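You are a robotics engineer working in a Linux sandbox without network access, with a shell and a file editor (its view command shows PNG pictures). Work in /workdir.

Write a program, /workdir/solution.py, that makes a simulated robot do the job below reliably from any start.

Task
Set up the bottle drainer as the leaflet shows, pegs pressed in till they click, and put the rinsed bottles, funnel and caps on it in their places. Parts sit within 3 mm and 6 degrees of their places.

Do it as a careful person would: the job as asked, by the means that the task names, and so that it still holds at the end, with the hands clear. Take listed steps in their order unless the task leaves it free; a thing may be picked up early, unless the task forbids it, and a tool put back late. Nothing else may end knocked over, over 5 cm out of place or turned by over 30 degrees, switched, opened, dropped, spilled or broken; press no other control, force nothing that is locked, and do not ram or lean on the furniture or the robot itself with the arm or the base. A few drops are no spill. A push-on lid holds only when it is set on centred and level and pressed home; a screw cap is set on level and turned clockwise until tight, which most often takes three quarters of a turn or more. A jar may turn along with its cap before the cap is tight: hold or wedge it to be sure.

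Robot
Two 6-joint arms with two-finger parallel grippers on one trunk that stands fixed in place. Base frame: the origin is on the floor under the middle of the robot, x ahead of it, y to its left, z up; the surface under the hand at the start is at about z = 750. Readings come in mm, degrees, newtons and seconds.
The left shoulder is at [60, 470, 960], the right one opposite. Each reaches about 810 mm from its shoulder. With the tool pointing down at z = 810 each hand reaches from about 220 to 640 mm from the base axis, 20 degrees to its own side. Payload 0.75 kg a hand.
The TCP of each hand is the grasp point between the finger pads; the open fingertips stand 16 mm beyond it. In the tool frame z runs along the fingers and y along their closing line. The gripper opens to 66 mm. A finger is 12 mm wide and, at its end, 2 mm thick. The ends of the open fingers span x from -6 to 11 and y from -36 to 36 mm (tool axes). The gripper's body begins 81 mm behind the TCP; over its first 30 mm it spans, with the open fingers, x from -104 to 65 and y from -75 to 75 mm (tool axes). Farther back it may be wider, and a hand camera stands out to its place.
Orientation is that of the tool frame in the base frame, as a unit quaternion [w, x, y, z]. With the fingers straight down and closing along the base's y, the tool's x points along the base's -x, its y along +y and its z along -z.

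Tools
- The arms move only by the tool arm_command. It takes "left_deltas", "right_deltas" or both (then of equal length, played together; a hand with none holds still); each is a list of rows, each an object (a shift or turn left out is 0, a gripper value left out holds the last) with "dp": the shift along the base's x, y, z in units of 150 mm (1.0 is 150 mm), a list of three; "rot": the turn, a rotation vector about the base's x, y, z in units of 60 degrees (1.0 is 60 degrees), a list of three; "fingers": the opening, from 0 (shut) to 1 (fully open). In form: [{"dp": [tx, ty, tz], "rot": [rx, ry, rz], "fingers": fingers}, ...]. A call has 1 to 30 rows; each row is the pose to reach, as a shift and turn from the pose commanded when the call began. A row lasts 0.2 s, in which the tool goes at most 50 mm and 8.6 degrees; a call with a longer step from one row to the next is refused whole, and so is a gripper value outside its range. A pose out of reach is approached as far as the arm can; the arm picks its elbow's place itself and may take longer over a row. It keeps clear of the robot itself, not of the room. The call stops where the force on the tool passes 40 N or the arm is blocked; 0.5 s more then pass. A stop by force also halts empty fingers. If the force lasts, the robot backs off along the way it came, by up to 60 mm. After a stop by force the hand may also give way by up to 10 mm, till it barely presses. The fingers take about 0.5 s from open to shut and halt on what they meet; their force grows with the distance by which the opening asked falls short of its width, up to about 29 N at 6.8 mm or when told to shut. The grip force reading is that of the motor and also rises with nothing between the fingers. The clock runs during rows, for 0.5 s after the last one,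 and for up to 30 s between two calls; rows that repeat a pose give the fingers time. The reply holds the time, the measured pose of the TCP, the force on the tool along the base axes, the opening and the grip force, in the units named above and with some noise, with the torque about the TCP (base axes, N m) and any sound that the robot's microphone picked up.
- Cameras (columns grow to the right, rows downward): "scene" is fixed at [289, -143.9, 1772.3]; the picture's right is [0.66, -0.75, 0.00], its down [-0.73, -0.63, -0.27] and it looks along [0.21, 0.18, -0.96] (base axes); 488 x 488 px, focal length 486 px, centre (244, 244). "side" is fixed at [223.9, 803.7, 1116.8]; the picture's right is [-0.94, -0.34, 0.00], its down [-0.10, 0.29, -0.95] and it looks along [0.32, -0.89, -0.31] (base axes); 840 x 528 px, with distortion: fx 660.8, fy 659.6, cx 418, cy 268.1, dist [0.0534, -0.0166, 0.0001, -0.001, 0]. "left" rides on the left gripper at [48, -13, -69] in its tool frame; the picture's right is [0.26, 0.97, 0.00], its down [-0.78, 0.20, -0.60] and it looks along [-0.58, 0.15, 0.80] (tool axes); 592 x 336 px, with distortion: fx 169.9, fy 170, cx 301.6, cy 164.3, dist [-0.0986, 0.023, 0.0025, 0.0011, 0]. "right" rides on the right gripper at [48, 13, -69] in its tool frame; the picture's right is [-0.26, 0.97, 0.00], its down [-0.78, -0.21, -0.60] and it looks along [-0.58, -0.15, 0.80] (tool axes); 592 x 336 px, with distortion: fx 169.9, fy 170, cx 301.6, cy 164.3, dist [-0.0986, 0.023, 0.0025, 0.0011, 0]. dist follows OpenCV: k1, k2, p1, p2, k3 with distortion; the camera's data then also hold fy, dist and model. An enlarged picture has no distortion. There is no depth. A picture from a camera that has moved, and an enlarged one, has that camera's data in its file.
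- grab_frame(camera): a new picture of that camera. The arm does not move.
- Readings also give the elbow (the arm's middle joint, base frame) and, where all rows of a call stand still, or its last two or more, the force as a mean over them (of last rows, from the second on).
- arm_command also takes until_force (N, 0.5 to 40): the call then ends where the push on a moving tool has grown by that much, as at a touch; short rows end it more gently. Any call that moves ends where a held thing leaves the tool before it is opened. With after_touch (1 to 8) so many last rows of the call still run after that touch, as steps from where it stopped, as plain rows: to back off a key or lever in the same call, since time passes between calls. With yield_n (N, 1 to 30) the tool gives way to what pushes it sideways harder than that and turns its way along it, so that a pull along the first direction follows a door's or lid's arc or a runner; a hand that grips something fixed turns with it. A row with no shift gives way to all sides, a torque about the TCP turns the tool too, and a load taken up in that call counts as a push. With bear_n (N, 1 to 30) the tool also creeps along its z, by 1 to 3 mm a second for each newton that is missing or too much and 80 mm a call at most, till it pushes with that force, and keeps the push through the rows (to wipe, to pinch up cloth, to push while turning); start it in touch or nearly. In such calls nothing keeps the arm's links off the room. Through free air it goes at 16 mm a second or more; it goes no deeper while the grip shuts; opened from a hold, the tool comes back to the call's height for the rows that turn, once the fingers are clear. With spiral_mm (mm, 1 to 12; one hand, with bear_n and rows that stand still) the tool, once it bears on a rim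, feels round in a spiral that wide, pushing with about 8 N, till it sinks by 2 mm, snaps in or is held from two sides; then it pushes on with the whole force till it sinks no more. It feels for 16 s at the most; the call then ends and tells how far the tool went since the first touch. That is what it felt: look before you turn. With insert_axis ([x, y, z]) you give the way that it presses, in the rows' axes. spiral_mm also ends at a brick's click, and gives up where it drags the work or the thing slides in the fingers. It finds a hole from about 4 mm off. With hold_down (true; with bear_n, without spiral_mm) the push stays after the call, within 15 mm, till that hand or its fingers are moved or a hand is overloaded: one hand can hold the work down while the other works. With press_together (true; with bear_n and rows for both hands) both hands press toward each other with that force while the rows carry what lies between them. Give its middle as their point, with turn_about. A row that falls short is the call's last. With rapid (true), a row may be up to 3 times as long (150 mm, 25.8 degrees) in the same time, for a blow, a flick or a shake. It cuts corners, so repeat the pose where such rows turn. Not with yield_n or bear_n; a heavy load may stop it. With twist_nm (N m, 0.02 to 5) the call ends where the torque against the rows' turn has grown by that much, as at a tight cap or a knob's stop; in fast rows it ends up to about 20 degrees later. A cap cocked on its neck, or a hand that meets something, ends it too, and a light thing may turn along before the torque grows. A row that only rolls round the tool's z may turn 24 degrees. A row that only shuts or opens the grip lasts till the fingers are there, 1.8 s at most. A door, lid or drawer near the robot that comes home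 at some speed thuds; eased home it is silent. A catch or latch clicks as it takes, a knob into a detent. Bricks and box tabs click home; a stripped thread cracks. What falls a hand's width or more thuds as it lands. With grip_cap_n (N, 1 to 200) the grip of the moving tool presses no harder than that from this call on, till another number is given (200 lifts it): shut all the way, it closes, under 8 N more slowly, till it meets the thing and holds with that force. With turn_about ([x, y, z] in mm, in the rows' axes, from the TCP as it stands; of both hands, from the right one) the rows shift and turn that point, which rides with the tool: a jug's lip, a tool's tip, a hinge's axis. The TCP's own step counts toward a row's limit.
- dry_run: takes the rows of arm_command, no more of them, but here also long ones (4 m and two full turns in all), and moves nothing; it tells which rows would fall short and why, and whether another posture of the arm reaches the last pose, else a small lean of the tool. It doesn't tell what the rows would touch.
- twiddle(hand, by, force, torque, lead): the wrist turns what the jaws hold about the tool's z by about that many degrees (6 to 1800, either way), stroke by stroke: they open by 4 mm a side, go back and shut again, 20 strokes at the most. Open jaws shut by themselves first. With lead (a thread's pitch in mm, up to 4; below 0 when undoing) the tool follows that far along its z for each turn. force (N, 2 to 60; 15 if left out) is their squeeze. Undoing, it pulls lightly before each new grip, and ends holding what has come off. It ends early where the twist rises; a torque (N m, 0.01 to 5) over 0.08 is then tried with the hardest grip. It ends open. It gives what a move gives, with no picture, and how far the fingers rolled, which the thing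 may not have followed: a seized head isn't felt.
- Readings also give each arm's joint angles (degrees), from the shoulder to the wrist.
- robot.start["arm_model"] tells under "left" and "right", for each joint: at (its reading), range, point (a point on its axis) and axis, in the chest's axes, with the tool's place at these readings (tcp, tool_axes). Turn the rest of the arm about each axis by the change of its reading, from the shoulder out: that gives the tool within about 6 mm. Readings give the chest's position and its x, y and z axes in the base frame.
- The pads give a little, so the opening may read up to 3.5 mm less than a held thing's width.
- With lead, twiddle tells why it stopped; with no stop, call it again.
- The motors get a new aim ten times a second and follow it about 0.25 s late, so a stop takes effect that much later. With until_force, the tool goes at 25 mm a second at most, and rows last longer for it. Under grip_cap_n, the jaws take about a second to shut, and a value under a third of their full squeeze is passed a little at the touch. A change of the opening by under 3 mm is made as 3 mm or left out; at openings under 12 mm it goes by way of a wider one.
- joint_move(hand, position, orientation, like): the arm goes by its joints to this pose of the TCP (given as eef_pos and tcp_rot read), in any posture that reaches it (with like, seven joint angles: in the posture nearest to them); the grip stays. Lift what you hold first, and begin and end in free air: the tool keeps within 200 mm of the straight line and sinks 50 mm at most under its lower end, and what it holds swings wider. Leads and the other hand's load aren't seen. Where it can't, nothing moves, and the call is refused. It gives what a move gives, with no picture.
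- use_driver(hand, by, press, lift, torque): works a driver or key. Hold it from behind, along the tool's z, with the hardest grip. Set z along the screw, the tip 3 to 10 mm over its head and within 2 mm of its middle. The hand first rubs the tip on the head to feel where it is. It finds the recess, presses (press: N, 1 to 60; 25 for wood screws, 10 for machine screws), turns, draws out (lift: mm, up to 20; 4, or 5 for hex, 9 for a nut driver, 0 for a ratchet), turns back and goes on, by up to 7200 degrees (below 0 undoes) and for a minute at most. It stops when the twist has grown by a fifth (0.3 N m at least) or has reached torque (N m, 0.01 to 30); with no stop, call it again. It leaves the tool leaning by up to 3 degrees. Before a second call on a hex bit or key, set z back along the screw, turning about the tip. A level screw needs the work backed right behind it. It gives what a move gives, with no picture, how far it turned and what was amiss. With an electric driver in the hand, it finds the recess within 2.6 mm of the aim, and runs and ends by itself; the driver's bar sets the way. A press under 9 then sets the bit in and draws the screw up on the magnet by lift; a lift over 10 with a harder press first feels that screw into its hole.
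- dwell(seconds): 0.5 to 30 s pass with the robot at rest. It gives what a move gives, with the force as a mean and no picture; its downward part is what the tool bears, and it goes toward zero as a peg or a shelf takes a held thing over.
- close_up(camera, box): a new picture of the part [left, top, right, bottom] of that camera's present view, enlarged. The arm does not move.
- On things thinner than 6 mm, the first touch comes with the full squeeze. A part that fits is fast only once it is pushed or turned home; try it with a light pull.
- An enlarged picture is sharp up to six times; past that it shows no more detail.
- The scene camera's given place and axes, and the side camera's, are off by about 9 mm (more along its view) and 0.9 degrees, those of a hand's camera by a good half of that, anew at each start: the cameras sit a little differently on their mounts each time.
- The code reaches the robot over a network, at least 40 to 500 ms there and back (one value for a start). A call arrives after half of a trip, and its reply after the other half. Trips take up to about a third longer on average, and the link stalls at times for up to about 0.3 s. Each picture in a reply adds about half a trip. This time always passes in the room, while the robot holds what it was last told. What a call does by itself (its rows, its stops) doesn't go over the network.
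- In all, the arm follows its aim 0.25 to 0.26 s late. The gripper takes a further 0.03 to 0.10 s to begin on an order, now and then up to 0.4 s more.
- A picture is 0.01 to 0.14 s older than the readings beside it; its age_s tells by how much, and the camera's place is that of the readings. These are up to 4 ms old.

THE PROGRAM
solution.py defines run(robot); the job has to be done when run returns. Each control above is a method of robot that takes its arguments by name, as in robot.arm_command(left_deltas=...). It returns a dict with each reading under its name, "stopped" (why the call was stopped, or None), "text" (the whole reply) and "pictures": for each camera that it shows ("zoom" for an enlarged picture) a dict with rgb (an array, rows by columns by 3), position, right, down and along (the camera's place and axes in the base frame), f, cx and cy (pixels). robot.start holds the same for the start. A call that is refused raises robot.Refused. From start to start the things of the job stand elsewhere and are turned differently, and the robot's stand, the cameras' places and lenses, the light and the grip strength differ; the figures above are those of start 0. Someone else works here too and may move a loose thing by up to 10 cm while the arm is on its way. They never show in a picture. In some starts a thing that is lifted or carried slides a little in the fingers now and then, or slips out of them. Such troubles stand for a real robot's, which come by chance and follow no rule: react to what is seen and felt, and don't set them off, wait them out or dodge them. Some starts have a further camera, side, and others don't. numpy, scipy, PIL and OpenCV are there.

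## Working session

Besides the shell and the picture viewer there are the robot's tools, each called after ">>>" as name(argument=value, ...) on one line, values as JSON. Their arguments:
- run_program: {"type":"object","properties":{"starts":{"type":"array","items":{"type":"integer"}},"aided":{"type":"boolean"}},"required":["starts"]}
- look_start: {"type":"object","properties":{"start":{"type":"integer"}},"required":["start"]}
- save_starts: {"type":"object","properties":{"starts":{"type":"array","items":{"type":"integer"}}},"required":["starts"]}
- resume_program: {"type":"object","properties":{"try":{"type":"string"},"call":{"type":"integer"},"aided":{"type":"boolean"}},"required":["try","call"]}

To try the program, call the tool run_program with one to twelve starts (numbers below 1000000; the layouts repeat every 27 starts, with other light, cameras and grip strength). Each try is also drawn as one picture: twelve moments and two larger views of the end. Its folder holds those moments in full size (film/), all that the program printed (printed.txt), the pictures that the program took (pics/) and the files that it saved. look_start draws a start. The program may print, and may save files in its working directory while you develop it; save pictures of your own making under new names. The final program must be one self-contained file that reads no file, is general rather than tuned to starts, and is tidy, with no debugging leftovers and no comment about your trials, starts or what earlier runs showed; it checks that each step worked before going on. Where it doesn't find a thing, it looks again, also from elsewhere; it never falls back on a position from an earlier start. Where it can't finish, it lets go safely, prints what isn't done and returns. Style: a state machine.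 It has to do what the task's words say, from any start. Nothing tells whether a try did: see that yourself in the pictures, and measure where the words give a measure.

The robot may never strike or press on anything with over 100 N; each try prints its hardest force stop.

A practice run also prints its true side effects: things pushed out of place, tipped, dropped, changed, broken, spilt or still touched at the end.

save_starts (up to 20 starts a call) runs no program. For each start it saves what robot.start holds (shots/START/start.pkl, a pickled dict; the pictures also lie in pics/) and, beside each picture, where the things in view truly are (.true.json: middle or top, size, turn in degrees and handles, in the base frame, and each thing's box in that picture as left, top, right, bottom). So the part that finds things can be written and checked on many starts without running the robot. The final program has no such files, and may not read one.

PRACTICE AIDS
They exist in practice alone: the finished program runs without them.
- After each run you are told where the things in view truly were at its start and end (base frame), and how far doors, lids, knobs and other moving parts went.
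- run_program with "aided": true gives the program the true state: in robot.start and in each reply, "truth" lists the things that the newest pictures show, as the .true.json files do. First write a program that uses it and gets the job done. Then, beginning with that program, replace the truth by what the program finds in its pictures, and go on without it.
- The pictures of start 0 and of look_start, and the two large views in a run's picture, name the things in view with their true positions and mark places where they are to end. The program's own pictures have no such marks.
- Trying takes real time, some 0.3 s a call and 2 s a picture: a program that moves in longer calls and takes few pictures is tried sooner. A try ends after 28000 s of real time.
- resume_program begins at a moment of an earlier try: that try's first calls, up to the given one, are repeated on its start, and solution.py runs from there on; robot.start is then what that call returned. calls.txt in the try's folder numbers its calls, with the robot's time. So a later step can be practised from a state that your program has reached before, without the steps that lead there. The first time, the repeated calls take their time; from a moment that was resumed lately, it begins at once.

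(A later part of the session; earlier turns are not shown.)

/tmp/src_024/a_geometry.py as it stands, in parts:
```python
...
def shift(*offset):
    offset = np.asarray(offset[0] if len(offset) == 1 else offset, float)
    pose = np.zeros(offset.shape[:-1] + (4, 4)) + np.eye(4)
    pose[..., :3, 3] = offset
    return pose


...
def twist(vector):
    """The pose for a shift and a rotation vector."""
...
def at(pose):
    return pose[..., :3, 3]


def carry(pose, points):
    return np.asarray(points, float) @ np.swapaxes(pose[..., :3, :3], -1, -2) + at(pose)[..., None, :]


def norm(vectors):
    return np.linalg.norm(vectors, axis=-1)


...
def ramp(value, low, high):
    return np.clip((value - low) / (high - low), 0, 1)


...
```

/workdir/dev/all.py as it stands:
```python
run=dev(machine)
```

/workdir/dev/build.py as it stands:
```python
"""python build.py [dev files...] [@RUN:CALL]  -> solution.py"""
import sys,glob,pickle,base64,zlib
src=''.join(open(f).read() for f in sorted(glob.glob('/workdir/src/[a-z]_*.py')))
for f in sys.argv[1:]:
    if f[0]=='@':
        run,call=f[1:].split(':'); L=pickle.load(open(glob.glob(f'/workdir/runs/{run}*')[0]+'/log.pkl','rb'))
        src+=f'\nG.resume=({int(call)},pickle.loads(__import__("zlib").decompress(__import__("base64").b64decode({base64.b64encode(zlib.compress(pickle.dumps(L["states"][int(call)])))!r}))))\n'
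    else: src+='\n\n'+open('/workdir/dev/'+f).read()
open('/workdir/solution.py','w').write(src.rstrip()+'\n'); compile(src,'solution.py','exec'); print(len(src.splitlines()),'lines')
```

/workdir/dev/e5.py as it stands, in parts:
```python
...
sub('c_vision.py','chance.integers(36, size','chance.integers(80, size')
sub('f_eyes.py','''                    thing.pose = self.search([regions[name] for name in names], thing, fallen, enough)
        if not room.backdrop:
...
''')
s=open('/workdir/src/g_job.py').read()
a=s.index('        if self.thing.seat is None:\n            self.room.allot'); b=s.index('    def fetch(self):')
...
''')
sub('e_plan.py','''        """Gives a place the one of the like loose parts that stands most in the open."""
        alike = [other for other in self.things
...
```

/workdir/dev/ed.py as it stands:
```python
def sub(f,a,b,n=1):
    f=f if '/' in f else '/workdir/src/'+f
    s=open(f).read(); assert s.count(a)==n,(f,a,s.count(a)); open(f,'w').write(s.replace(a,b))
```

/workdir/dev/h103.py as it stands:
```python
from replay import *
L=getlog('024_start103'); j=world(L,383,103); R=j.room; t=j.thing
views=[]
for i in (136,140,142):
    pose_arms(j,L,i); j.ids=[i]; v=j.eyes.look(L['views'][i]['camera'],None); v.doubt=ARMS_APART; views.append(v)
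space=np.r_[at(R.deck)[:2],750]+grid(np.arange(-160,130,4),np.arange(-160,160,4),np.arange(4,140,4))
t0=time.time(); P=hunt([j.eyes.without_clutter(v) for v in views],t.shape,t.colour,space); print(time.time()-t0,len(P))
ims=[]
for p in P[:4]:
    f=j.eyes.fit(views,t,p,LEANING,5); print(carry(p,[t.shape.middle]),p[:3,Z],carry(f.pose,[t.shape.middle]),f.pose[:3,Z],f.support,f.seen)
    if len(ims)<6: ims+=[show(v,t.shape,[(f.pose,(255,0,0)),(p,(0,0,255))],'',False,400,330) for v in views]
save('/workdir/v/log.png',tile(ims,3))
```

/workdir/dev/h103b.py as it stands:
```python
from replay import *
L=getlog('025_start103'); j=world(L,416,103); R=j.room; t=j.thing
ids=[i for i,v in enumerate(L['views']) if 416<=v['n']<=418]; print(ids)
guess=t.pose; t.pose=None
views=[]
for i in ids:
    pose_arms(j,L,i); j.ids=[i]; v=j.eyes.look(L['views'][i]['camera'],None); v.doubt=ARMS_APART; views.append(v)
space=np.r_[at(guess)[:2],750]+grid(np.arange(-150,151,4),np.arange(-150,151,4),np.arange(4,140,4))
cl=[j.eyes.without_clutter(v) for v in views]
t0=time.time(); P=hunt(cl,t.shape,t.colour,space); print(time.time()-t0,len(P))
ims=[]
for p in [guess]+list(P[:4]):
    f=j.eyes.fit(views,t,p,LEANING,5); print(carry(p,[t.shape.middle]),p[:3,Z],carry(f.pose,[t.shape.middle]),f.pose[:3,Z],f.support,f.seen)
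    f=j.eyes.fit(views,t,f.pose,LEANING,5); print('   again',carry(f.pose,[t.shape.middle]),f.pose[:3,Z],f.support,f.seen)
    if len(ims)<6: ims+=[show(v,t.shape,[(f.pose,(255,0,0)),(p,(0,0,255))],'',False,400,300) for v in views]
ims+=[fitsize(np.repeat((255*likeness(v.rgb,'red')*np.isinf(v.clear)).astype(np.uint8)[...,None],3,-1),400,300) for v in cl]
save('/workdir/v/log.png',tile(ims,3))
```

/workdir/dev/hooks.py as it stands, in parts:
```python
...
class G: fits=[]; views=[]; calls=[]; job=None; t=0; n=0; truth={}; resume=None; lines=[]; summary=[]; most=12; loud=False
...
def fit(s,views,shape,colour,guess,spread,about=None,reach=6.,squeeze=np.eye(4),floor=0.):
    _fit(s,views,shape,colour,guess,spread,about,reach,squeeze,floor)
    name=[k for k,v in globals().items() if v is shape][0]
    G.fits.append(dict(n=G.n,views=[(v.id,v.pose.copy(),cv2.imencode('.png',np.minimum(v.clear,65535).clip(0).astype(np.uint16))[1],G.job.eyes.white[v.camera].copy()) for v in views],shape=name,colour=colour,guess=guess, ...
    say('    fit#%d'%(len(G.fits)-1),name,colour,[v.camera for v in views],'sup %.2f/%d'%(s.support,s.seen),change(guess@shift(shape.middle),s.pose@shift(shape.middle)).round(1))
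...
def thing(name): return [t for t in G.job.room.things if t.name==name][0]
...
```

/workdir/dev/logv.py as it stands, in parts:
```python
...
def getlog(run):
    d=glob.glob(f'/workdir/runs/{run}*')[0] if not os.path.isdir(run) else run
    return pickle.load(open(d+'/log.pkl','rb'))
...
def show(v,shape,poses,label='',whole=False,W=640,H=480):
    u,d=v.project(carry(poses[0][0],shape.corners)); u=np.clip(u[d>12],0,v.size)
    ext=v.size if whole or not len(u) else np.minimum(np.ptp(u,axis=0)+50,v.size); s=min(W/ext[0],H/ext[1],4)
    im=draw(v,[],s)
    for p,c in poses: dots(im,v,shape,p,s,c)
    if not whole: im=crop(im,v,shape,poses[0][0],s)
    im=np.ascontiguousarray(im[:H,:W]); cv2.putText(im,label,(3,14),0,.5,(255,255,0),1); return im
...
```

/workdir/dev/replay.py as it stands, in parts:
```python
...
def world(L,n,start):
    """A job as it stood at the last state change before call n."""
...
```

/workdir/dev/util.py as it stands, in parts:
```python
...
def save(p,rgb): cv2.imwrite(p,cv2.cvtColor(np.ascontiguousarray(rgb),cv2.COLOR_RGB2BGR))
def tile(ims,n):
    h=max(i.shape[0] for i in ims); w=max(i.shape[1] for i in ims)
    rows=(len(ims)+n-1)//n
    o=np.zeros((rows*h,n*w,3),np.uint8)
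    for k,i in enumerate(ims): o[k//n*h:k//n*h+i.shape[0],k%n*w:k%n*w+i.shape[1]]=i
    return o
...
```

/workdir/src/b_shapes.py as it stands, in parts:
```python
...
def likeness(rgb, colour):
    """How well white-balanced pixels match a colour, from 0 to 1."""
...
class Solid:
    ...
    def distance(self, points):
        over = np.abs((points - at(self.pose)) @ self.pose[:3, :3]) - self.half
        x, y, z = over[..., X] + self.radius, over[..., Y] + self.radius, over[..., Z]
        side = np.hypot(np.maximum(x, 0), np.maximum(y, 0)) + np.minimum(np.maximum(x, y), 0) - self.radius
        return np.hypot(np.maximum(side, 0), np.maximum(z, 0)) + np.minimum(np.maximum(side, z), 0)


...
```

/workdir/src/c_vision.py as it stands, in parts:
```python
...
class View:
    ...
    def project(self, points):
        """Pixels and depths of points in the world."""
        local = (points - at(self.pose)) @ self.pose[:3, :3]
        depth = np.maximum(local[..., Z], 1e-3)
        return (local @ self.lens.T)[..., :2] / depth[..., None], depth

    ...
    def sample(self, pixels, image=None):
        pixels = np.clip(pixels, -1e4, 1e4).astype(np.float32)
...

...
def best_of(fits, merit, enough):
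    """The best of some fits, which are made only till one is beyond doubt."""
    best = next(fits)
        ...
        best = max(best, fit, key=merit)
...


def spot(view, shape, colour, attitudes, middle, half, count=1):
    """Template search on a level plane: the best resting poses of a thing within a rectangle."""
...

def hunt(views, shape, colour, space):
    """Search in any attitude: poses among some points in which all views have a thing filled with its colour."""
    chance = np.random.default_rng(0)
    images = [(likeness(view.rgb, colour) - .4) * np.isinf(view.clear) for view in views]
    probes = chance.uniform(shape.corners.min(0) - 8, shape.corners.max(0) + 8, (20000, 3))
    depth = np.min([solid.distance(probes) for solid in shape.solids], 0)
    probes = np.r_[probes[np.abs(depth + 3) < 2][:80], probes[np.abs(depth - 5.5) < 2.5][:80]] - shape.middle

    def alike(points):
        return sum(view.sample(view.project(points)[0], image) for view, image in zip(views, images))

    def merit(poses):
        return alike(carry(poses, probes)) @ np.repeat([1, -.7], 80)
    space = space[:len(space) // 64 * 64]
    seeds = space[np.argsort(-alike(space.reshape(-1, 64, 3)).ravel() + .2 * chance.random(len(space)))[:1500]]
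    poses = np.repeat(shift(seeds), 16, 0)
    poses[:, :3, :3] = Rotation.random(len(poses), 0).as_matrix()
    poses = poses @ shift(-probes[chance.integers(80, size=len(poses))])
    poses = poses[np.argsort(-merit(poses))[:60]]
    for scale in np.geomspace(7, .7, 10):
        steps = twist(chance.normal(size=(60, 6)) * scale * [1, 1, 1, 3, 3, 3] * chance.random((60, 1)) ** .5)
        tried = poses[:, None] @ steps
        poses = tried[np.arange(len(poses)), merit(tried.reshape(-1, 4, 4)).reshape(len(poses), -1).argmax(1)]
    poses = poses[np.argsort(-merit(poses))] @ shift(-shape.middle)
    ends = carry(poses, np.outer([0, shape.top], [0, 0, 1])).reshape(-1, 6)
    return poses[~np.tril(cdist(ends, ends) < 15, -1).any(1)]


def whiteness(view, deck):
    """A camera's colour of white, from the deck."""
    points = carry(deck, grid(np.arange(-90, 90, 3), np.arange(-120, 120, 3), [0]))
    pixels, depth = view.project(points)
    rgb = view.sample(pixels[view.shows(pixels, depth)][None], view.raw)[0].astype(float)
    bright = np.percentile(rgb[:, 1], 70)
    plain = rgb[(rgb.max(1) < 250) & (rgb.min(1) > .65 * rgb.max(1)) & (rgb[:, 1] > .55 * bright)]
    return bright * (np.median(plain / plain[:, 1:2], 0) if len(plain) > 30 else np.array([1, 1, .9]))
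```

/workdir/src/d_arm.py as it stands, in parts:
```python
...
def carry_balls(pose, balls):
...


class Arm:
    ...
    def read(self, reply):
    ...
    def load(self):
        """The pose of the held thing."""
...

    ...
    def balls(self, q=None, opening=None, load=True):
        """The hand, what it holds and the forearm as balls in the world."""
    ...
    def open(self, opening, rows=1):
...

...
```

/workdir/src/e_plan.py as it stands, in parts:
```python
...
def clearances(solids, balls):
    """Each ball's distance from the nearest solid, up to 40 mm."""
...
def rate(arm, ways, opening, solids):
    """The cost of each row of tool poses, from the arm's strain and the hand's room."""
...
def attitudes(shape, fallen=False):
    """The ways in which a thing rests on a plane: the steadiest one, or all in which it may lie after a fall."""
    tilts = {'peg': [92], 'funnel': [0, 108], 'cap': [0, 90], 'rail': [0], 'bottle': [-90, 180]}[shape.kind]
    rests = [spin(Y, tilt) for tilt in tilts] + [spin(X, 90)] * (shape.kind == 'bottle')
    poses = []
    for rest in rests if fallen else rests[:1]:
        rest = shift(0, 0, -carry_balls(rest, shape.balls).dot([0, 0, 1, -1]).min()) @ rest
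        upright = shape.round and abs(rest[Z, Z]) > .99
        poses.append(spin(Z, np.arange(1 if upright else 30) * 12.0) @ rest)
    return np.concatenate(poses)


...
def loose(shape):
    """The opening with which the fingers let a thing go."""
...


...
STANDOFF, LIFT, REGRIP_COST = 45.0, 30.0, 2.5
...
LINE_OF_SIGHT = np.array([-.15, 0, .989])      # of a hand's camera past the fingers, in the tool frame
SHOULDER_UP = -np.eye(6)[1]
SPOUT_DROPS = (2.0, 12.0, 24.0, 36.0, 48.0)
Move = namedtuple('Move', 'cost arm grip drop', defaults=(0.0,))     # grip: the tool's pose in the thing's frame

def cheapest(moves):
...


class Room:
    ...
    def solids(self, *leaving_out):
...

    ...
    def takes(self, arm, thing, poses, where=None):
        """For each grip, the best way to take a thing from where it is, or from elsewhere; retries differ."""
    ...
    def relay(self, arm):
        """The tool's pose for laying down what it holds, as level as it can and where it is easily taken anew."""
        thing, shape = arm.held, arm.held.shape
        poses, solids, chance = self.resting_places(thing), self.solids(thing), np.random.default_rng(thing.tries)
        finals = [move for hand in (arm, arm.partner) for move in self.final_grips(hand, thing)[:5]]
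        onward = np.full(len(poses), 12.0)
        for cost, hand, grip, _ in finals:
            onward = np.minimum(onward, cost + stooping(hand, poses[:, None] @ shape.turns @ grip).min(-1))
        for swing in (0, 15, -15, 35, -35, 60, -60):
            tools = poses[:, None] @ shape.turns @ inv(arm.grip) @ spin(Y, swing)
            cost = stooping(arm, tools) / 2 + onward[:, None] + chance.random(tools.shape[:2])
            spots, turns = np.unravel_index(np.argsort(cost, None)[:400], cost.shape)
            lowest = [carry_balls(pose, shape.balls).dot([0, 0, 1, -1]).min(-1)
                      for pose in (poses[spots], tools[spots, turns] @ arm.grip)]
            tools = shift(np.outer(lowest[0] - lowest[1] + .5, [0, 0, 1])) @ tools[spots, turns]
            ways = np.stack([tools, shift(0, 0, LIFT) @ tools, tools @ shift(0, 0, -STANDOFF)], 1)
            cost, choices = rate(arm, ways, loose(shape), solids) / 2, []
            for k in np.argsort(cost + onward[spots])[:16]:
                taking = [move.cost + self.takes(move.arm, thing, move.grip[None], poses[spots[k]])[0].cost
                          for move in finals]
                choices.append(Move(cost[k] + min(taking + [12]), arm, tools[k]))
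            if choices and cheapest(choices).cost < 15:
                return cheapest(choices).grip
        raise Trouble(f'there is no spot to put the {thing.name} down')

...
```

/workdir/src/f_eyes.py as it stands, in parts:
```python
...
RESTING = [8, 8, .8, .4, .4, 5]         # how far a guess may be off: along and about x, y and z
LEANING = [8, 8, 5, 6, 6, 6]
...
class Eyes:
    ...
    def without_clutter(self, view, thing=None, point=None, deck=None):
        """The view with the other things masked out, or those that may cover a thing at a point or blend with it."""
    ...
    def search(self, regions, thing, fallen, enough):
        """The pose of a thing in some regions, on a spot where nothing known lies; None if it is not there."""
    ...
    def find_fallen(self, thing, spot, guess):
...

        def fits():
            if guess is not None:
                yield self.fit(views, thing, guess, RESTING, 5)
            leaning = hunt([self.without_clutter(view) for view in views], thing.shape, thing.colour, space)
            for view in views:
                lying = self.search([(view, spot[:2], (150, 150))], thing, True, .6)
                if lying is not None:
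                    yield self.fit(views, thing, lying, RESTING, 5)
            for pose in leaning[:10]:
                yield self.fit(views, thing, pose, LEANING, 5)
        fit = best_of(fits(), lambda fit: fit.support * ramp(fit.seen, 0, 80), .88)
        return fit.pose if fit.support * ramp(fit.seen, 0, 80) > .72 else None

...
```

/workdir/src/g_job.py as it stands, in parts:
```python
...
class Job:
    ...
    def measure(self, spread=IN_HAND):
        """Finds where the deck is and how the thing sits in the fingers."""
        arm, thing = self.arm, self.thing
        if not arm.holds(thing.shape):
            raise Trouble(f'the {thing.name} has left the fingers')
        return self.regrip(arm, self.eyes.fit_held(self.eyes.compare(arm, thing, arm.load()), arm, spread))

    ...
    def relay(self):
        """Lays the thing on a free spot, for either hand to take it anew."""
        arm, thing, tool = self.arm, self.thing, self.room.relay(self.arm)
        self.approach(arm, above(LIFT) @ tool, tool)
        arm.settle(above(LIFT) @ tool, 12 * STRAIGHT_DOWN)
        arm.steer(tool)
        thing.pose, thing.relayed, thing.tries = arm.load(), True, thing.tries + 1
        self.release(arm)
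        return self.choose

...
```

View /workdir/v/log.png

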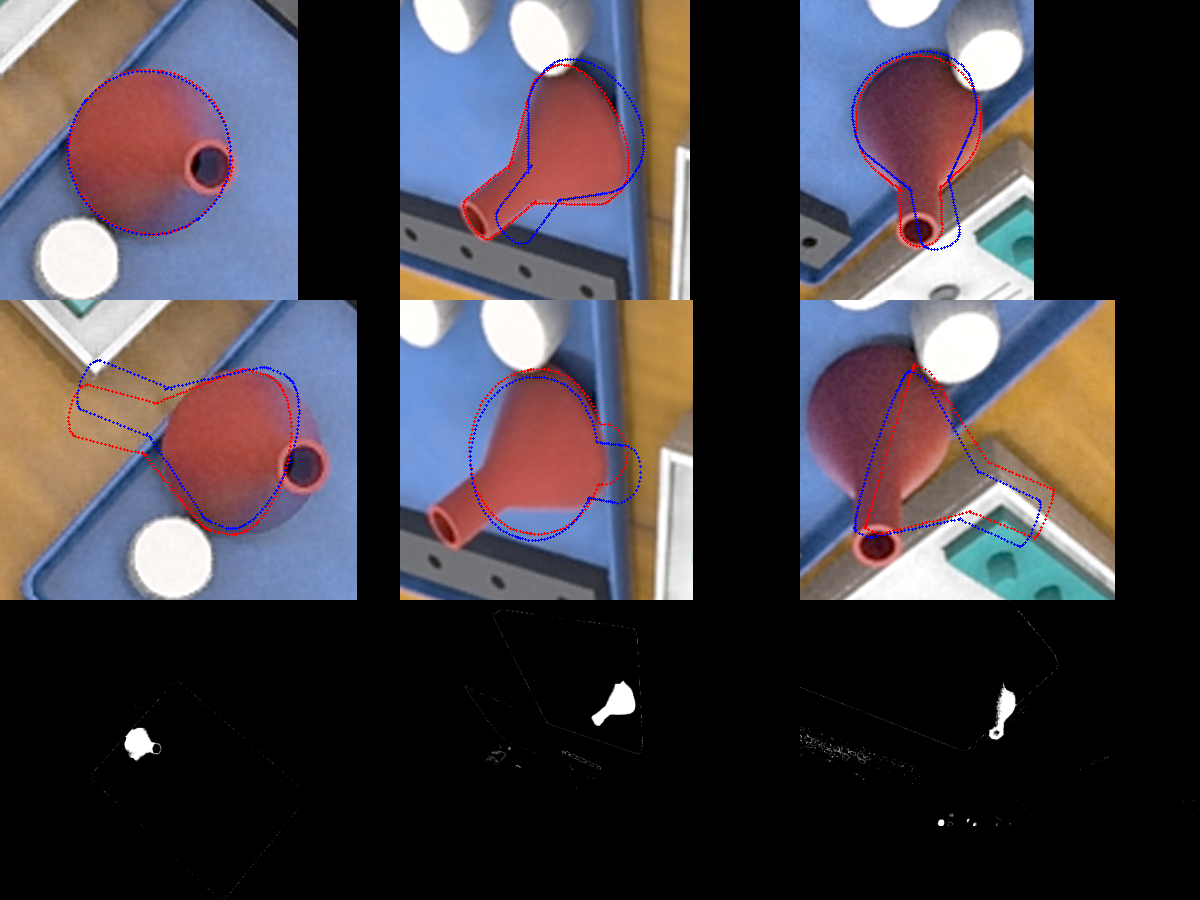

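```bash
cd /workdir/dev; export OMP_NUM_THREADS=1 OPENBLAS_NUM_THREADS=1; python - <<'E'
from ed import sub
s=open('/workdir/src/c_vision.py').read()
a=s.index('def hunt('); b=s.index('def whiteness')
new='''def skin(shape, count):
    """Points a little outside a thing, with the directions away from it."""
    points = np.random.default_rng(0).uniform(shape.corners.min(0) - 7, shape.corners.max(0) + 7, (20000, 1, 3))
    depths = np.min([solid.distance(points + 4 * np.r_[np.zeros((1, 3)), np.eye(3), -np.eye(3)])
                     for solid in shape.solids], 0)
    keep = np.flatnonzero(np.abs(depths[:, 0] - 3.5) < 1)[:count]
    normals = depths[keep, 1:4] - depths[keep, 4:]
    return points[keep, 0], normals / norm(normals)[:, None]


def hunt(views, shape, colour, space):
    """Search in any attitude: poses among some points in which all views have a thing's contour round its colour."""
    chance, (outer, normals) = np.random.default_rng(0), skin(shape, 120)
    images = [(likeness(view.rgb, colour) - .4) * np.isinf(view.clear) for view in views]
    outer, inner = outer - shape.middle, outer - 7 * normals - shape.middle

    def alike(points):
        return np.array([view.sample(view.project(points)[0], image) for view, image in zip(views, images)])

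    def merit(poses):
        sights = np.array([at(poses) - at(view.pose) for view in views])
        sights = np.einsum('vni,nij->vnj', sights / norm(sights)[..., None], poses[:, :3, :3])
        rim = ramp(np.abs(sights @ normals.T), .5, .2)
        return (alike(carry(poses, inner)) * (rim + .2) - alike(carry(poses, outer)) * rim).sum((0, 2))
    space = space[:len(space) // 64 * 64]
    filled = alike(space.reshape(-1, 64, 3)).sum(0).ravel()
    poses = np.repeat(shift(space[np.argsort(.2 * chance.random(len(space)) - filled)[:1500]]), 16, 0)
    poses[:, :3, :3] = Rotation.random(len(poses), 0).as_matrix()
    poses = poses @ shift(-inner[chance.integers(len(inner), size=len(poses))])
    poses = poses[np.argsort(-merit(poses))[:60]]
    for scale in np.geomspace(8, .7, 12):
        steps = twist(chance.normal(size=(60, 6)) * scale * [1, 1, 1, 3, 3, 3] * np.linspace(0, 1, 60)[:, None] ** .5)
        tried = poses[:, None] @ steps
        poses = tried[np.arange(len(poses)), merit(tried.reshape(-1, 4, 4)).reshape(len(poses), -1).argmax(1)]
    poses = poses[np.argsort(-merit(poses))] @ shift(-shape.middle)
    ends = carry(poses, np.outer([0, shape.top], [0, 0, 1])).reshape(-1, 6)
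    return poses[~np.tril(cdist(ends, ends) < 15, -1).any(1)]


'''
open('/workdir/src/c_vision.py','w').write(s[:a]+new+s[b:])
E
python h103b.py; python h103.py
```

```text
[17, 18, 19]
2.1781067848205566 26
[[ 445.8  -243.89  786.98]] [0. 0. 1.] [[ 440.91 -247.69  793.27]] [-0.12 -0.12  0.99] 0.6217854782217944 470
   again [[ 445.11 -251.28  792.54]] [-0.   -0.25  0.97] 0.8617093749402379 519
[[ 447.83 -229.87  769.5 ]] [ 0.45  0.89 -0.11] [[ 452.29 -223.3   768.51]] [ 0.47  0.87 -0.12] 0.3430527325024822 467
   again [[ 453.52 -223.34  766.96]] [ 0.5   0.85 -0.14] 0.39800181981117616 474
[[ 438.28 -241.32  796.65]] [ 0.35 -0.61  0.71] [[ 436.87 -242.87  800.2 ]] [ 0.31 -0.58  0.76] 0.367680730458444 562
   again [[ 436.73 -243.01  800.73]] [ 0.3  -0.57  0.76] 0.3638030570837313 562
[[ 426.63 -250.59  774.16]] [-0.82 -0.45 -0.35] [[ 427.   -252.86  775.14]] [-0.75 -0.49 -0.43] 0.19261538318914384 474
   again [[ 428.91 -253.28  774.89]] [-0.75 -0.46 -0.48] 0.21277283740988812 470
[[ 432.1  -228.29  796.95]] [-0.45  0.59  0.67] [[ 428.41 -226.6   801.05]] [-0.44  0.55  0.71] 0.32177292320724815 484
   again [[ 428.11 -226.31  802.42]] [-0.44  0.54  0.71] 0.32244680806125425 485
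2.408114433288574 14
[[539.01 -57.92 848.68]] [ 0.95 -0.02  0.32] [[540.7  -58.38 850.59]] [ 0.96 -0.07  0.28] 0.9606851257472838 535
[[520.43 -67.88 843.54]] [-0.44 -0.84 -0.33] [[516.74 -71.32 840.23]] [-0.52 -0.82 -0.23] 0.5955248566035792 544
[[516.89 -44.93 847.07]] [-0.49  0.87  0.09] [[516.27 -43.45 849.68]] [-0.5   0.87  0.05] 0.5708352656378118 547
[[544.14 -51.66 831.14]] [ 0.98 -0.04  0.2 ] [[542.01 -57.82 846.09]] [ 0.96 -0.07  0.29] 0.9726530101938997 536
```

```bash
cd /workdir/dev; export OMP_NUM_THREADS=1 OPENBLAS_NUM_THREADS=1; cat >> h103b.py <<'E'
import inspect
src=open('/workdir/src/c_vision.py').read(); src=src[src.index('def hunt('):src.index('def whiteness')].replace("    space = space[:len","    global M; M=merit\n    space = space[:len").replace("    for scale in","    print('start',merit(poses)[:8].round(1),at(poses)[:4])\n    for scale in")
exec(src); P=hunt(cl,t.shape,t.colour,space)
f=j.eyes.fit(views,t,guess,LEANING,5);f=j.eyes.fit(views,t,f.pose,LEANING,5)
print(M(np.array([f.pose,guess,*P[:5]])@shift(t.shape.middle)))
print(skin(t.shape,120)[0].shape)
ims=[show(v,t.shape,[(f.pose,(255,0,0)),(P[0],(0,0,255))],'',False,400,300) for v in cl]
for v in cl:
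    v2=copy.copy(v); v2.rgb=np.repeat((likeness(v.rgb,'red'))[...,None],3,-1).astype(np.float32); ims.append(show(v2,t.shape,[(f.pose,(255,0,0)),(P[0],(0,0,255))],'',False,400,300))
save('/workdir/v/log.png',tile(ims,3))
E
python h103b.py | tail -8
```

```text
[[ 432.1  -228.29  796.95]] [-0.45  0.59  0.67] [[ 428.41 -226.6   801.05]] [-0.44  0.55  0.71] 0.32177292320724815 484
   again [[ 428.11 -226.31  802.42]] [-0.44  0.54  0.71] 0.32244680806125425 485
start [63.7 60.8 57.9 57.6 57.2 56.5 54.4 53.8] [[ 430.19 -245.92  763.95]
 [ 457.43 -230.61  779.19]
 [ 435.05 -230.71  798.13]
 [ 428.13 -250.67  768.88]]
[51.79 49.8  86.72 77.56 74.53 73.29 72.95]
(120, 3)
```

View /workdir/v/log.png

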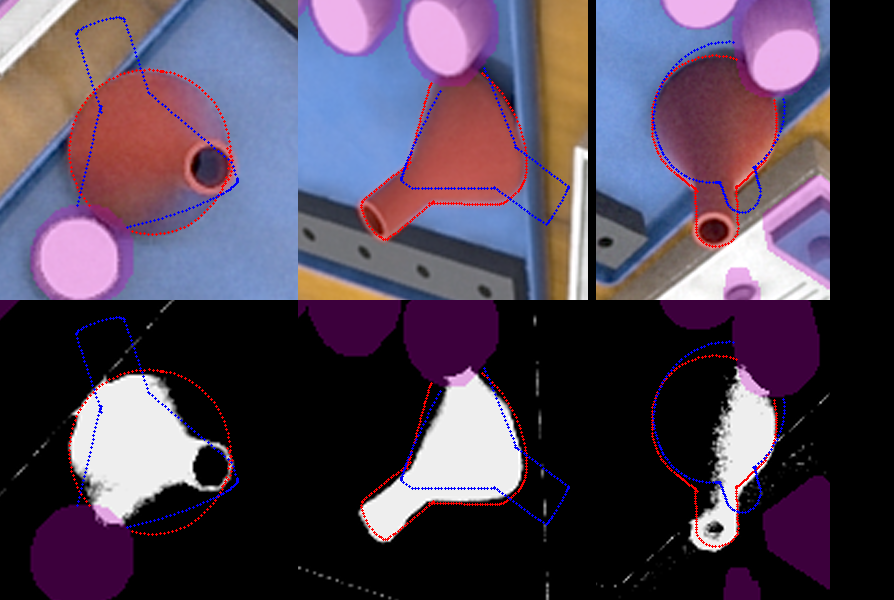

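```bash
cd /workdir/dev; export OMP_NUM_THREADS=1 OPENBLAS_NUM_THREADS=1; cat > r103.py <<'E'
from replay import *
L=getlog('025_start103'); j=world(L,394,103); R=j.room; t=j.thing; a=j.right
print(j.state,[ (at(s.pose).round(1),s.half) for s in R.trays[5:10]])
tool=R.relay(a); p=tool@a.grip; print(at(p),p[:3,Z], clearances(R.solids(t),carry_balls(shift(0,0,12)@p,t.shape.balls)).min(), clearances(R.solids(t),carry_balls(shift(0,0,12)@p,t.shape.balls[::3])).min())
print(t.shape.balls[:30].round(1))
for c in L['calls']:
    if 393<c['n']<400: q=a.tool(c['q'])@a.grip; print(c['n'],c['who'],at(q),q[:3,Z],c['opening'],c['F'])
E
python r103.py
```

```text
relay [(array([ 466.1, -345.9,  752. ]), array([104., 131.,   2.])), (array([ 567.8, -338.6,  758. ]), array([  2., 131.,   8.])), (array([ 456.8, -217.2,  758. ]), array([104.,   2.,   8.])), (array([ 364.4, -353.2,  758. ]), array([  2., 131.,   8.])), (array([ 475.4, -474.6,  758. ]), array([104.,   2.,   8.]))]
[ 446.26 -243.41  769.22] [ 0.41 -0.41  0.82] 12.5 12.925357034713102
[[ 24.5   0.    4.    4. ]
 [ 23.    8.4   4.    4. ]
 [ 18.8  15.7   4.    4. ]
 [ 12.3  21.2   4.    4. ]
 [  4.3  24.1   4.    4. ]
 [ -4.3  24.1   4.    4. ]
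 [-12.2  21.2   4.    4. ]
 [-18.8  15.7   4.    4. ]
 [-23.    8.4   4.    4. ]
 [-24.5   0.    4.    4. ]
 [-23.   -8.4   4.    4. ]
 [-18.8 -15.7   4.    4. ]
 [-12.3 -21.2   4.    4. ]
 [ -4.3 -24.1   4.    4. ]
 [  4.3 -24.1   4.    4. ]
 [ 12.2 -21.2   4.    4. ]
 [ 18.8 -15.7   4.    4. ]
 [ 23.   -8.4   4.    4. ]
 [ 24.3   0.    6.3   4. ]
 [ 22.8   8.3   6.3   4. ]
 [ 18.6  15.6   6.3   4. ]
 [ 12.1  21.    6.3   4. ]
 [  4.2  23.9   6.3   4. ]
 [ -4.2  23.9   6.3   4. ]
 [-12.1  21.    6.3   4. ]
 [-18.6  15.6   6.3   4. ]
 [-22.8   8.3   6.3   4. ]
 [-24.3   0.    6.3   4. ]
 [-22.8  -8.3   6.3   4. ]
 [-18.6 -15.6   6.3   4. ]]
394 settle [ 448.04 -242.5   800.  ] [ 0.4  -0.41  0.82] 16.3 [2.5, 2.8, 4.2]
395 settle [ 446.   -242.72  798.  ] [ 0.41 -0.41  0.82] 16.3 [0.7, -0.6, 3.7]
396 settle [ 446.38 -243.14  800.63] [ 0.4  -0.41  0.82] 16.3 [2.3, 2.4, 4.4]
397 follow [ 444.72 -245.03  769.93] [ 0.41 -0.4   0.82] 16.3 [-7.4, -8.0, 6.6]
398 open [ 444.98 -244.26  768.34] [ 0.41 -0.4   0.82] 28.3 [-7.6, -8.7, 3.9]
399 follow [ 419.27 -219.39  792.36] [ 0.41 -0.39  0.82] 28.3 [-1.3, -3.5, -6.5]
```

```bash
cd /workdir/dev; export OMP_NUM_THREADS=1 OPENBLAS_NUM_THREADS=1; python - <<'E'
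from ed import sub
sub('e_plan.py','''        """The tool's pose for laying down what it holds, as level as it can and where it is easily taken anew."""
''','''        """The tool's pose for laying down what it holds where it is easily taken anew, and how it will lie then.

        Where the hand cannot lay the thing level, it lets it go with its lowest point on the spot.
        """
''')
sub('e_plan.py','''            lowest = [carry_balls(pose, shape.balls).dot([0, 0, 1, -1]).min(-1)
                      for pose in (poses[spots], tools[spots, turns] @ arm.grip)]
            tools = shift(np.outer(lowest[0] - lowest[1] + .5, [0, 0, 1])) @ tools[spots, turns]
            ways = np.stack([tools, shift(0, 0, LIFT) @ tools, tools @ shift(0, 0, -STANDOFF)], 1)
            cost, choices = rate(arm, ways, loose(shape), solids) / 2, []
            for k in np.argsort(cost + onward[spots])[:16]:
                taking = [move.cost + self.takes(move.arm, thing, move.grip[None], poses[spots[k]])[0].cost
                          for move in finals]
                choices.append(Move(cost[k] + min(taking + [12]), arm, tools[k]))
            if choices and cheapest(choices).cost < 15:
                return cheapest(choices).grip
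''','''            rests, tools = poses[spots] @ shape.turns[turns], tools[spots, turns]
            lying, held = (carry_balls(pose, shape.balls) @ UNDERSIDE for pose in (rests, tools @ arm.grip))
            steps = (lying - held)[np.arange(len(held)), held[..., Z].argmin(-1)]
            steps[:, Z] = lying[..., Z].min(-1) - held[..., Z].min(-1) + .5
            tools = shift(steps) @ tools
            ways = np.stack([tools, shift(0, 0, LIFT) @ tools, tools @ shift(0, 0, -STANDOFF)], 1)
            cost, choices = rate(arm, ways, loose(shape), solids) / 2, []
            for k in np.argsort(cost + onward[spots])[:16]:
                taking = [move.cost + self.takes(move.arm, thing, move.grip[None], rests[k])[0].cost for move in finals]
                choices.append((cost[k] + min(taking + [12]), k))
            cost, k = min(choices, default=(np.inf, 0))
            if cost < 15:
                return tools[k], rests[k]
''')
sub('e_plan.py','''-carry_balls(rest, shape.balls).dot([0, 0, 1, -1]).min()) @ rest''','''-(carry_balls(rest, shape.balls) @ UNDERSIDE)[:, Z].min()) @ rest''')
sub('e_plan.py','''SHOULDER_UP = -np.eye(6)[1]
''','''SHOULDER_UP = -np.eye(6)[1]
UNDERSIDE = np.r_[np.eye(3), [[0, 0, -1]]]     # takes balls to their lowest points
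''')
sub('g_job.py','''        arm, thing, tool = self.arm, self.thing, self.room.relay(self.arm)
''','''        arm, thing = self.arm, self.thing
        tool, rest = self.room.relay(arm)
''')
sub('g_job.py','thing.relayed, thing.tries = arm.load(), True','thing.relayed, thing.tries = rest, True')
sub('f_eyes.py','''        def fits():
            if guess is not None:
                yield self.fit(views, thing, guess, RESTING, 5)
            leaning = hunt([self.without_clutter(view) for view in views], thing.shape, thing.colour, space)
            for view in views:
                lying = self.search([(view, spot[:2], (150, 150))], thing, True, .6)
                if lying is not None:
                    yield self.fit(views, thing, lying, RESTING, 5)
            for pose in leaning[:10]:
                yield self.fit(views, thing, pose, LEANING, 5)
        fit = best_of(fits(), lambda fit: fit.support * ramp(fit.seen, 0, 80), .88)
''','''        def guesses():
            yield guess
            for view in views:
                yield self.search([(view, spot[:2], (150, 150))], thing, True, .6)
            yield from hunt([self.without_clutter(view) for view in views], thing.shape, thing.colour, space)[:10]

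        def fits():
            for pose in (pose for pose in guesses() if pose is not None):
                for spread in (RESTING, LEANING, LEANING, LEANING):
                    fit = self.fit(views, thing, pose, spread, 5)
                    yield fit
                    if spread is LEANING:
                        pose = fit.pose
                        if fit.support < .45:
                            break
        fit = best_of(fits(), lambda fit: fit.support * ramp(fit.seen, 0, 80), .88)
''')
E
grep -n "relay(" plan4.py sim.py r*.py | head; cat > drop.py <<'E'
G.drop=.16; G.seed=0; G.kinds={}; G.most=26
E
python - <<'E'
import re
s=open('/workdir/dev/r103.py').read().replace("tool=R.relay(a);","tool,rest=R.relay(a); print('rest',at(rest),rest[:3,Z]);"); open('/workdir/dev/r103.py','w').write(s)
E
python r103.py | head -3; cat plan4.py | head -40
```

```text
plan4.py:11:                    t1=time.time(); tool=R.relay(m.arm); t1=time.time()-t1; t.pose=tool@m.arm.grip; m.arm.held=None; t.relayed=True
r103.py:4:tool=R.relay(a); p=tool@a.grip; print(at(p),p[:3,Z], clearances(R.solids(t),carry_balls(shift(0,0,12)@p,t.shape.balls)).min(), clearances(R.solids(t),carry_balls(shift(0,0,12)@p,t.shape.balls[::3])).min())
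relay [(array([ 466.1, -345.9,  752. ]), array([104., 131.,   2.])), (array([ 567.8, -338.6,  758. ]), array([  2., 131.,   8.])), (array([ 456.8, -217.2,  758. ]), array([104.,   2.,   8.])), (array([ 364.4, -353.2,  758. ]), array([  2., 131.,   8.])), (array([ 475.4, -474.6,  758. ]), array([104.,   2.,   8.]))]
rest [ 469.04 -266.19  754.  ] [0. 0. 1.]
[ 470.54 -267.69  769.22] [ 0.41 -0.41  0.82] 12.5 12.925357034713102
from plan3 import *
def one(s):
    j=setup(s); R=j.room; out=[]; t0=time.time(); notes=''
    for t in R.things:
        R.allot(t)
        try:
            m,p=R.fetching(j.arms,t); o='%.0f%s'%(m.cost,m.arm.name[0])
            if p:
                j.arm,j.thing=m.arm,t; m.arm.held,m.arm.grip=t,inv(m.grip); t.pose=None
                if j.passing()==j.relay:
                    t1=time.time(); tool=R.relay(m.arm); t1=time.time()-t1; t.pose=tool@m.arm.grip; m.arm.held=None; t.relayed=True
                    m2,p2=R.fetching(j.arms,t); o+='T'
                    notes+=' | %s %s up%.2f %.1f%s%s %.0fs'%(t.name[:6],(carry(t.pose,[t.shape.middle])[0]-at(R.deck)).round(),t.pose[Z,Z],m2.cost,m2.arm.name[0],'+'*int(p2),t1)
                else: o+='+'
                m.arm.held=None
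            out.append(o)
        except Trouble as e: out.append('XX'); notes+=str(e)
        t.seat,t.pose,t.slot=t.place,None,None
    return '%2d (%3.0f,%4.0f) '%(s,*at(R.deck)[:2])+' '.join('%-3s'%o for o in out)+notes
if __name__=='__main__':
    with mp.Pool(2) as p: print('\n'.join(p.map(one,[int(a) for a in sys.argv[1:]] or range(27),1)))
```

```bash
cd /workdir/dev; export OMP_NUM_THREADS=1 OPENBLAS_NUM_THREADS=1; sed -i 's/tool=R.relay(m.arm); t1=time.time()-t1; t.pose=tool@m.arm.grip/tool,t.pose=R.relay(m.arm); t1=time.time()-t1/' plan4.py; python plan4.py 2 5 7 15 19 22 | cut -c1-220; python build.py hooks.py drop.py all.py
```

```text
 2 (395,  50) 1l  0r  0r  0r  0r  0r  0r  1l  4l  5l  4l+ 7lT 4l+ 1l  1r  1r  1r  0r  | orange [ 60. 316.  -1.] up0.00 1.5l 4s
 5 (399,  46) 1l  0r  0r  0r  0r  0r  0r  1l  4l  3l  4l+ 6l  4l+ 3r  1r  1r  1r  0r 
 7 (417,  41) 1l  0r  0r  0r  0r  0r  0r  1l  4l+ 3l  4l+ 7l  4l+ 1l  1r  1r  1r  0r 
15 (555,-104) 1r  0r  0r  0r  0r  0r  0r  4lT 6l+ 5l+ 4l+ 4l+ 4l+ 1r  1r  1r  1r  0r  | funnel [-150.   76.   12.] up1.00 1.9r 2s
19 (563, -37) 3r+ 1r  0r  1r  1r  0r  0r  7lT 5l+ 3l  4l+ 3l  4l+ 2r  1r  1r  1r  0r  | funnel [-150.    4.   12.] up1.00 4.3r 2s
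22 (521, -49) 1r  0r  0r  1r  0r  0r  0r  5lT 5l+ 3l  4l+ 3l  4l+ 1r  1r  1r  1r  0r  | funnel [-150.   52.   12.] up1.00 2.3r 3s
2171 lines
```

>>> run_program(starts=[83,86,88,96,100,103,63,71,81,92,101,104], aided=true)

```text
start 83: the program ran to its end; ended at 2147 s after 1080 calls; force stops 2, the hardest at 40 N; side effects: none; picture: runs/026_start83/film.png
truly, at the start (base frame, mm): bottle drainer middle [395.0, 50.0, 762.0], turned -90.0 degrees; cap rail middle [343.0, -246.0, 768.0], turned -93.0 degrees; rinsed pink bottle middle [446.0, 424.0, 771.0], turned -87.0 degrees; rinsed cap middle [282.0, -147.0, 763.0], turned -93.0 degrees; rinsed green bottle middle [450.0, 349.0, 771.0], turned -87.0 degrees; rinsed cap middle [280.0, -195.0, 763.0], turned -93.0 degrees; rinsed orange bottle middle [295.0, 341.0, 769.0], turned -87.0 degrees; rinsed cap middle [278.0, -243.0, 763.0], turned -93.0 degrees; rinsed purple bottle middle [299.0, 267.0, 769.0], turned -87.0 degrees; rinsed cap middle [275.0, -291.0, 763.0], turned -93.0 degrees; rinsed yellow bottle middle [291.0, 416.0, 769.0], turned -87.0 degrees; rinsed cap middle [273.0, -339.0, 763.0], turned -93.0 degrees; small funnel middle [461.0, 276.0, 787.0], turned -87.0 degrees; long peg middle [410.0, -149.0, 830.0], turned -93.0 degrees; long peg middle [408.0, -189.0, 830.0], turned -93.0 degrees; long peg middle [406.0, -229.0, 830.0], turned -93.0 degrees
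truly, at the end (base frame, mm): bottle drainer middle [397.0, 53.0, 762.0], turned -91.0 degrees; cap rail middle [327.0, 54.0, 776.0], turned -91.0 degrees; rinsed pink bottle middle [455.0, 134.0, 844.0], turned 90.0 degrees; rinsed cap middle [327.0, 142.0, 787.0], turned -3.0 degrees; rinsed green bottle middle [450.0, 349.0, 771.0], turned -87.0 degrees; rinsed cap middle [327.0, 99.0, 787.0], turned -34.0 degrees; rinsed orange bottle middle [389.0, 134.0, 826.0], turned 88.0 degrees; rinsed cap middle [419.0, 12.0, 779.0], turned -83.0 degrees; rinsed purple bottle middle [387.0, 52.0, 826.0], turned -90.0 degrees; rinsed cap middle [282.0, -283.0, 763.0], turned -94.0 degrees; rinsed yellow bottle middle [387.0, -29.0, 826.0], turned -90.0 degrees; rinsed cap middle [278.0, -333.0, 763.0], turned -93.0 degrees; small funnel middle [461.0, 276.0, 787.0], turned -87.0 degrees; long peg middle [456.0, 134.0, 830.0], turned 16.0 degrees; long peg middle [426.0, -101.0, 756.0], turned -104.0 degrees; long peg middle [411.0, -226.0, 830.0], turned -94.0 degrees
SUMMARY done 11/18; 62 redo left long peg [3.19 1.35] | 88 DROP middle long peg | 88 align middle long peg: the right arm did not get there: INJECTED drop | 106 fetch middle long peg: no hand can bring the middle long peg to its place | 122 fetch middle long peg: no hand can bring the middle long peg to its place | 138 fetch middle long peg: no hand can bring the middle long peg to its place | 154 fetch middle long peg: no hand can bring the middle long peg to its place | 170 fetch middle long peg: no hand can bring the middle long peg to its place | 186 fetch middle long peg: no hand can bring the middle long peg to its place | 202 fetch middle long peg: no hand can bring the middle long peg to its place |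 218 fetch right long peg: no hand can bring the right long peg to its place | 234 fetch right long peg: no hand can bring the right long peg to its place | 250 fetch right long peg: no hand can bring the right long peg to its place | 266 fetch right long peg: no hand can bring the right long peg to its place | 282 fetch right long peg: no hand can bring the right long peg to its place | 298 fetch right long peg: no hand can bring the right long peg to its place | 314 fetch right long peg: no hand can bring the right long peg to its place | 330 fetch right long peg: no hand can bring the right long peg to its place | 361 lay cap rail: the cap rail did not go down into its trough | 472 press right short peg: the right short peg did not snap in | 521 align pink bottle: the pink bottle has slid i

start 86: the program ran to its end; ended at 1418 s after 776 calls; force stops 0; side effects: none; picture: runs/026_start86/film.png
truly, at the start (base frame, mm): bottle drainer middle [399.0, 46.0, 762.0], turned -92.0 degrees; cap rail middle [339.0, -243.0, 768.0], turned -93.0 degrees; rinsed pink bottle middle [449.0, 413.0, 771.0], turned -87.0 degrees; rinsed cap middle [252.0, -135.0, 763.0], turned -116.0 degrees; rinsed green bottle middle [453.0, 339.0, 771.0], turned -87.0 degrees; rinsed cap middle [276.0, -191.0, 763.0], turned -93.0 degrees; rinsed orange bottle middle [298.0, 330.0, 769.0], turned -87.0 degrees; rinsed cap middle [257.0, -236.0, 763.0], turned -87.0 degrees; rinsed purple bottle middle [303.0, 255.0, 769.0], turned -87.0 degrees; rinsed cap middle [271.0, -287.0, 763.0], turned -93.0 degrees; rinsed yellow bottle middle [294.0, 405.0, 769.0], turned -87.0 degrees; rinsed cap middle [268.0, -335.0, 763.0], turned -93.0 degrees; small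 funnel middle [465.0, 265.0, 787.0], turned -87.0 degrees; long peg middle [406.0, -146.0, 830.0], turned -93.0 degrees; long peg middle [404.0, -186.0, 830.0], turned -93.0 degrees; long peg middle [402.0, -226.0, 830.0], turned -93.0 degrees
truly, at the end (base frame, mm): bottle drainer middle [400.0, 46.0, 762.0], turned -92.0 degrees; cap rail middle [329.0, 48.0, 776.0], turned -92.0 degrees; rinsed pink bottle middle [460.0, 127.0, 844.0], turned 87.0 degrees; rinsed cap middle [332.0, 137.0, 787.0], turned 0.0 degrees; rinsed green bottle middle [454.0, 338.0, 771.0], turned -87.0 degrees; rinsed cap middle [331.0, 93.0, 787.0], turned 114.0 degrees; rinsed orange bottle middle [394.0, 129.0, 827.0], turned 88.0 degrees; rinsed cap middle [330.0, 48.0, 787.0], turned 176.0 degrees; rinsed purple bottle middle [391.0, 47.0, 826.0], turned 87.0 degrees; rinsed cap middle [328.0, 4.0, 787.0], turned -36.0 degrees; rinsed yellow bottle middle [389.0, -36.0, 826.0], turned -93.0 degrees; rinsed cap middle [327.0, -41.0, 787.0], turned 38.0 degrees; small funnel middle [466.0, 265.0, 787.0], turned -87.0 degrees; long peg middle [460.0, 127.0, 830.0], turned 6.0 degrees; long peg middle [526.0, 94.0, 770.0], turned 146.0 degrees; long peg middle [401.0, -225.0, 830.0], turned -94.0 degrees
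SUMMARY done 14/18; 62 redo left long peg [3.52 1.5 ] | 88 DROP middle long peg | 88 align middle long peg: the right arm did not get there: INJECTED drop | 106 fetch middle long peg: no hand can bring the middle long peg to its place | 122 fetch middle long peg: no hand can bring the middle long peg to its place | 138 fetch middle long peg: no hand can bring the middle long peg to its place | 154 fetch middle long peg: no hand can bring the middle long peg to its place | 170 fetch middle long peg: no hand can bring the middle long peg to its place | 186 fetch middle long peg: no hand can bring the middle long peg to its place | 202 fetch middle long peg: no hand can bring the middle long peg to its place | 218 fetch right long peg: no hand can bring the right long peg to its place | 234 fetch right long peg: no hand can bring the right long peg to its place | 250 fetch right long peg: no hand can bring the right long peg to its place | 266 fetch right long peg: no hand can bring the right long peg to its place | 282 fetch right long peg: no hand can bring the right long peg to its place | 298 fetch right long peg: no hand can bring the right long peg to its place | 314 fetch right long peg: no hand can bring the right long peg to its place | 330 fetch right long peg: no hand can bring the right long peg to its place

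start 88: the program ran to its end; ended at 1320 s after 731 calls; force stops 0; side effects: none; picture: runs/026_start88/film.png
truly, at the start (base frame, mm): bottle drainer middle [417.0, 41.0, 762.0], turned -91.0 degrees; cap rail middle [350.0, -253.0, 768.0], turned -91.0 degrees; rinsed pink bottle middle [462.0, 394.0, 771.0], turned -90.0 degrees; rinsed cap middle [285.0, -156.0, 763.0], turned -91.0 degrees; rinsed green bottle middle [462.0, 319.0, 771.0], turned -90.0 degrees; rinsed cap middle [284.0, -204.0, 763.0], turned -91.0 degrees; rinsed orange bottle middle [307.0, 319.0, 769.0], turned -90.0 degrees; rinsed cap middle [284.0, -252.0, 763.0], turned -91.0 degrees; rinsed purple bottle middle [307.0, 244.0, 769.0], turned -90.0 degrees; rinsed cap middle [460.0, -297.0, 759.0], turned 22.0 degrees; rinsed yellow bottle middle [307.0, 394.0, 769.0], turned -90.0 degrees; rinsed cap middle [282.0, -348.0, 763.0], turned -91.0 degrees; small funnel middle [470.0, 246.0, 787.0], turned -90.0 degrees; long peg middle [413.0, -154.0, 830.0], turned -91.0 degrees; long peg middle [413.0, -194.0, 830.0], turned -91.0 degrees; long peg middle [412.0, -234.0, 830.0], turned -91.0 degrees
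truly, at the end (base frame, mm): bottle drainer middle [417.0, 42.0, 762.0], turned -91.0 degrees; cap rail middle [348.0, 44.0, 776.0], turned -91.0 degrees; rinsed pink bottle middle [476.0, 123.0, 844.0], turned 89.0 degrees; rinsed cap middle [349.0, 132.0, 787.0], turned -15.0 degrees; rinsed green bottle middle [473.0, -41.0, 845.0], turned 89.0 degrees; rinsed cap middle [349.0, 88.0, 787.0], turned -41.0 degrees; rinsed orange bottle middle [411.0, 124.0, 827.0], turned 88.0 degrees; rinsed cap middle [347.0, 46.0, 787.0], turned 133.0 degrees; rinsed purple bottle middle [409.0, 41.0, 827.0], turned 88.0 degrees; rinsed cap middle [346.0, 0.0, 787.0], turned 36.0 degrees; rinsed yellow bottle middle [406.0, -40.0, 827.0], turned -92.0 degrees; rinsed cap middle [346.0, -45.0, 787.0], turned 44.0 degrees; small funnel middle [475.0, 40.0, 803.0], turned -1.0 degrees; long peg middle [477.0, 123.0, 830.0], turned 14.0 degrees; long peg middle [475.0, 40.0, 830.0], turned -43.0 degrees; long peg middle [473.0, -41.0, 830.0], turned -58.0 degrees
SUMMARY done 18/18; 61 redo left long peg [2.45 1.05] | 103 redo middle long peg [2.36 1.03] | 149 redo right long peg [3.22 1.41] | 345 DROP pink bottle | 345 align pink bottle: the left arm did not get there: INJECTED drop | 677 redo cap 5 [3.92 0.42] | 698 redo cap 5 [3.52 0.3 ]

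start 96: the program ran to its end; ended at 3090 s after 1553 calls; force stops 0; side effects: dry purple on the floor; picture: runs/026_start96/film.png
truly, at the start (base frame, mm): bottle drainer middle [591.0, -105.0, 762.0], turned -92.0 degrees; cap rail middle [520.0, -402.0, 768.0], turned -88.0 degrees; rinsed pink bottle middle [618.0, 242.0, 771.0], turned -90.0 degrees; rinsed cap middle [453.0, -350.0, 763.0], turned 2.0 degrees; rinsed green bottle middle [618.0, 167.0, 771.0], turned -90.0 degrees; rinsed cap middle [414.0, -236.0, 759.0], turned -118.0 degrees; rinsed orange bottle middle [463.0, 167.0, 769.0], turned -90.0 degrees; rinsed cap middle [436.0, -401.0, 763.0], turned -121.0 degrees; rinsed purple bottle middle [463.0, 92.0, 769.0], turned -90.0 degrees; rinsed cap middle [456.0, -452.0, 763.0], turned -88.0 degrees; rinsed yellow bottle middle [463.0, 242.0, 769.0], turned -90.0 degrees; rinsed cap middle [457.0, -500.0, 763.0], turned -88.0 degrees; small funnel middle [625.0, 93.0, 787.0], turned -90.0 degrees; long peg middle [579.0, -301.0, 830.0], turned -88.0 degrees; long peg middle [580.0, -341.0, 830.0], turned -88.0 degrees; long peg middle [582.0, -381.0, 830.0], turned -88.0 degrees
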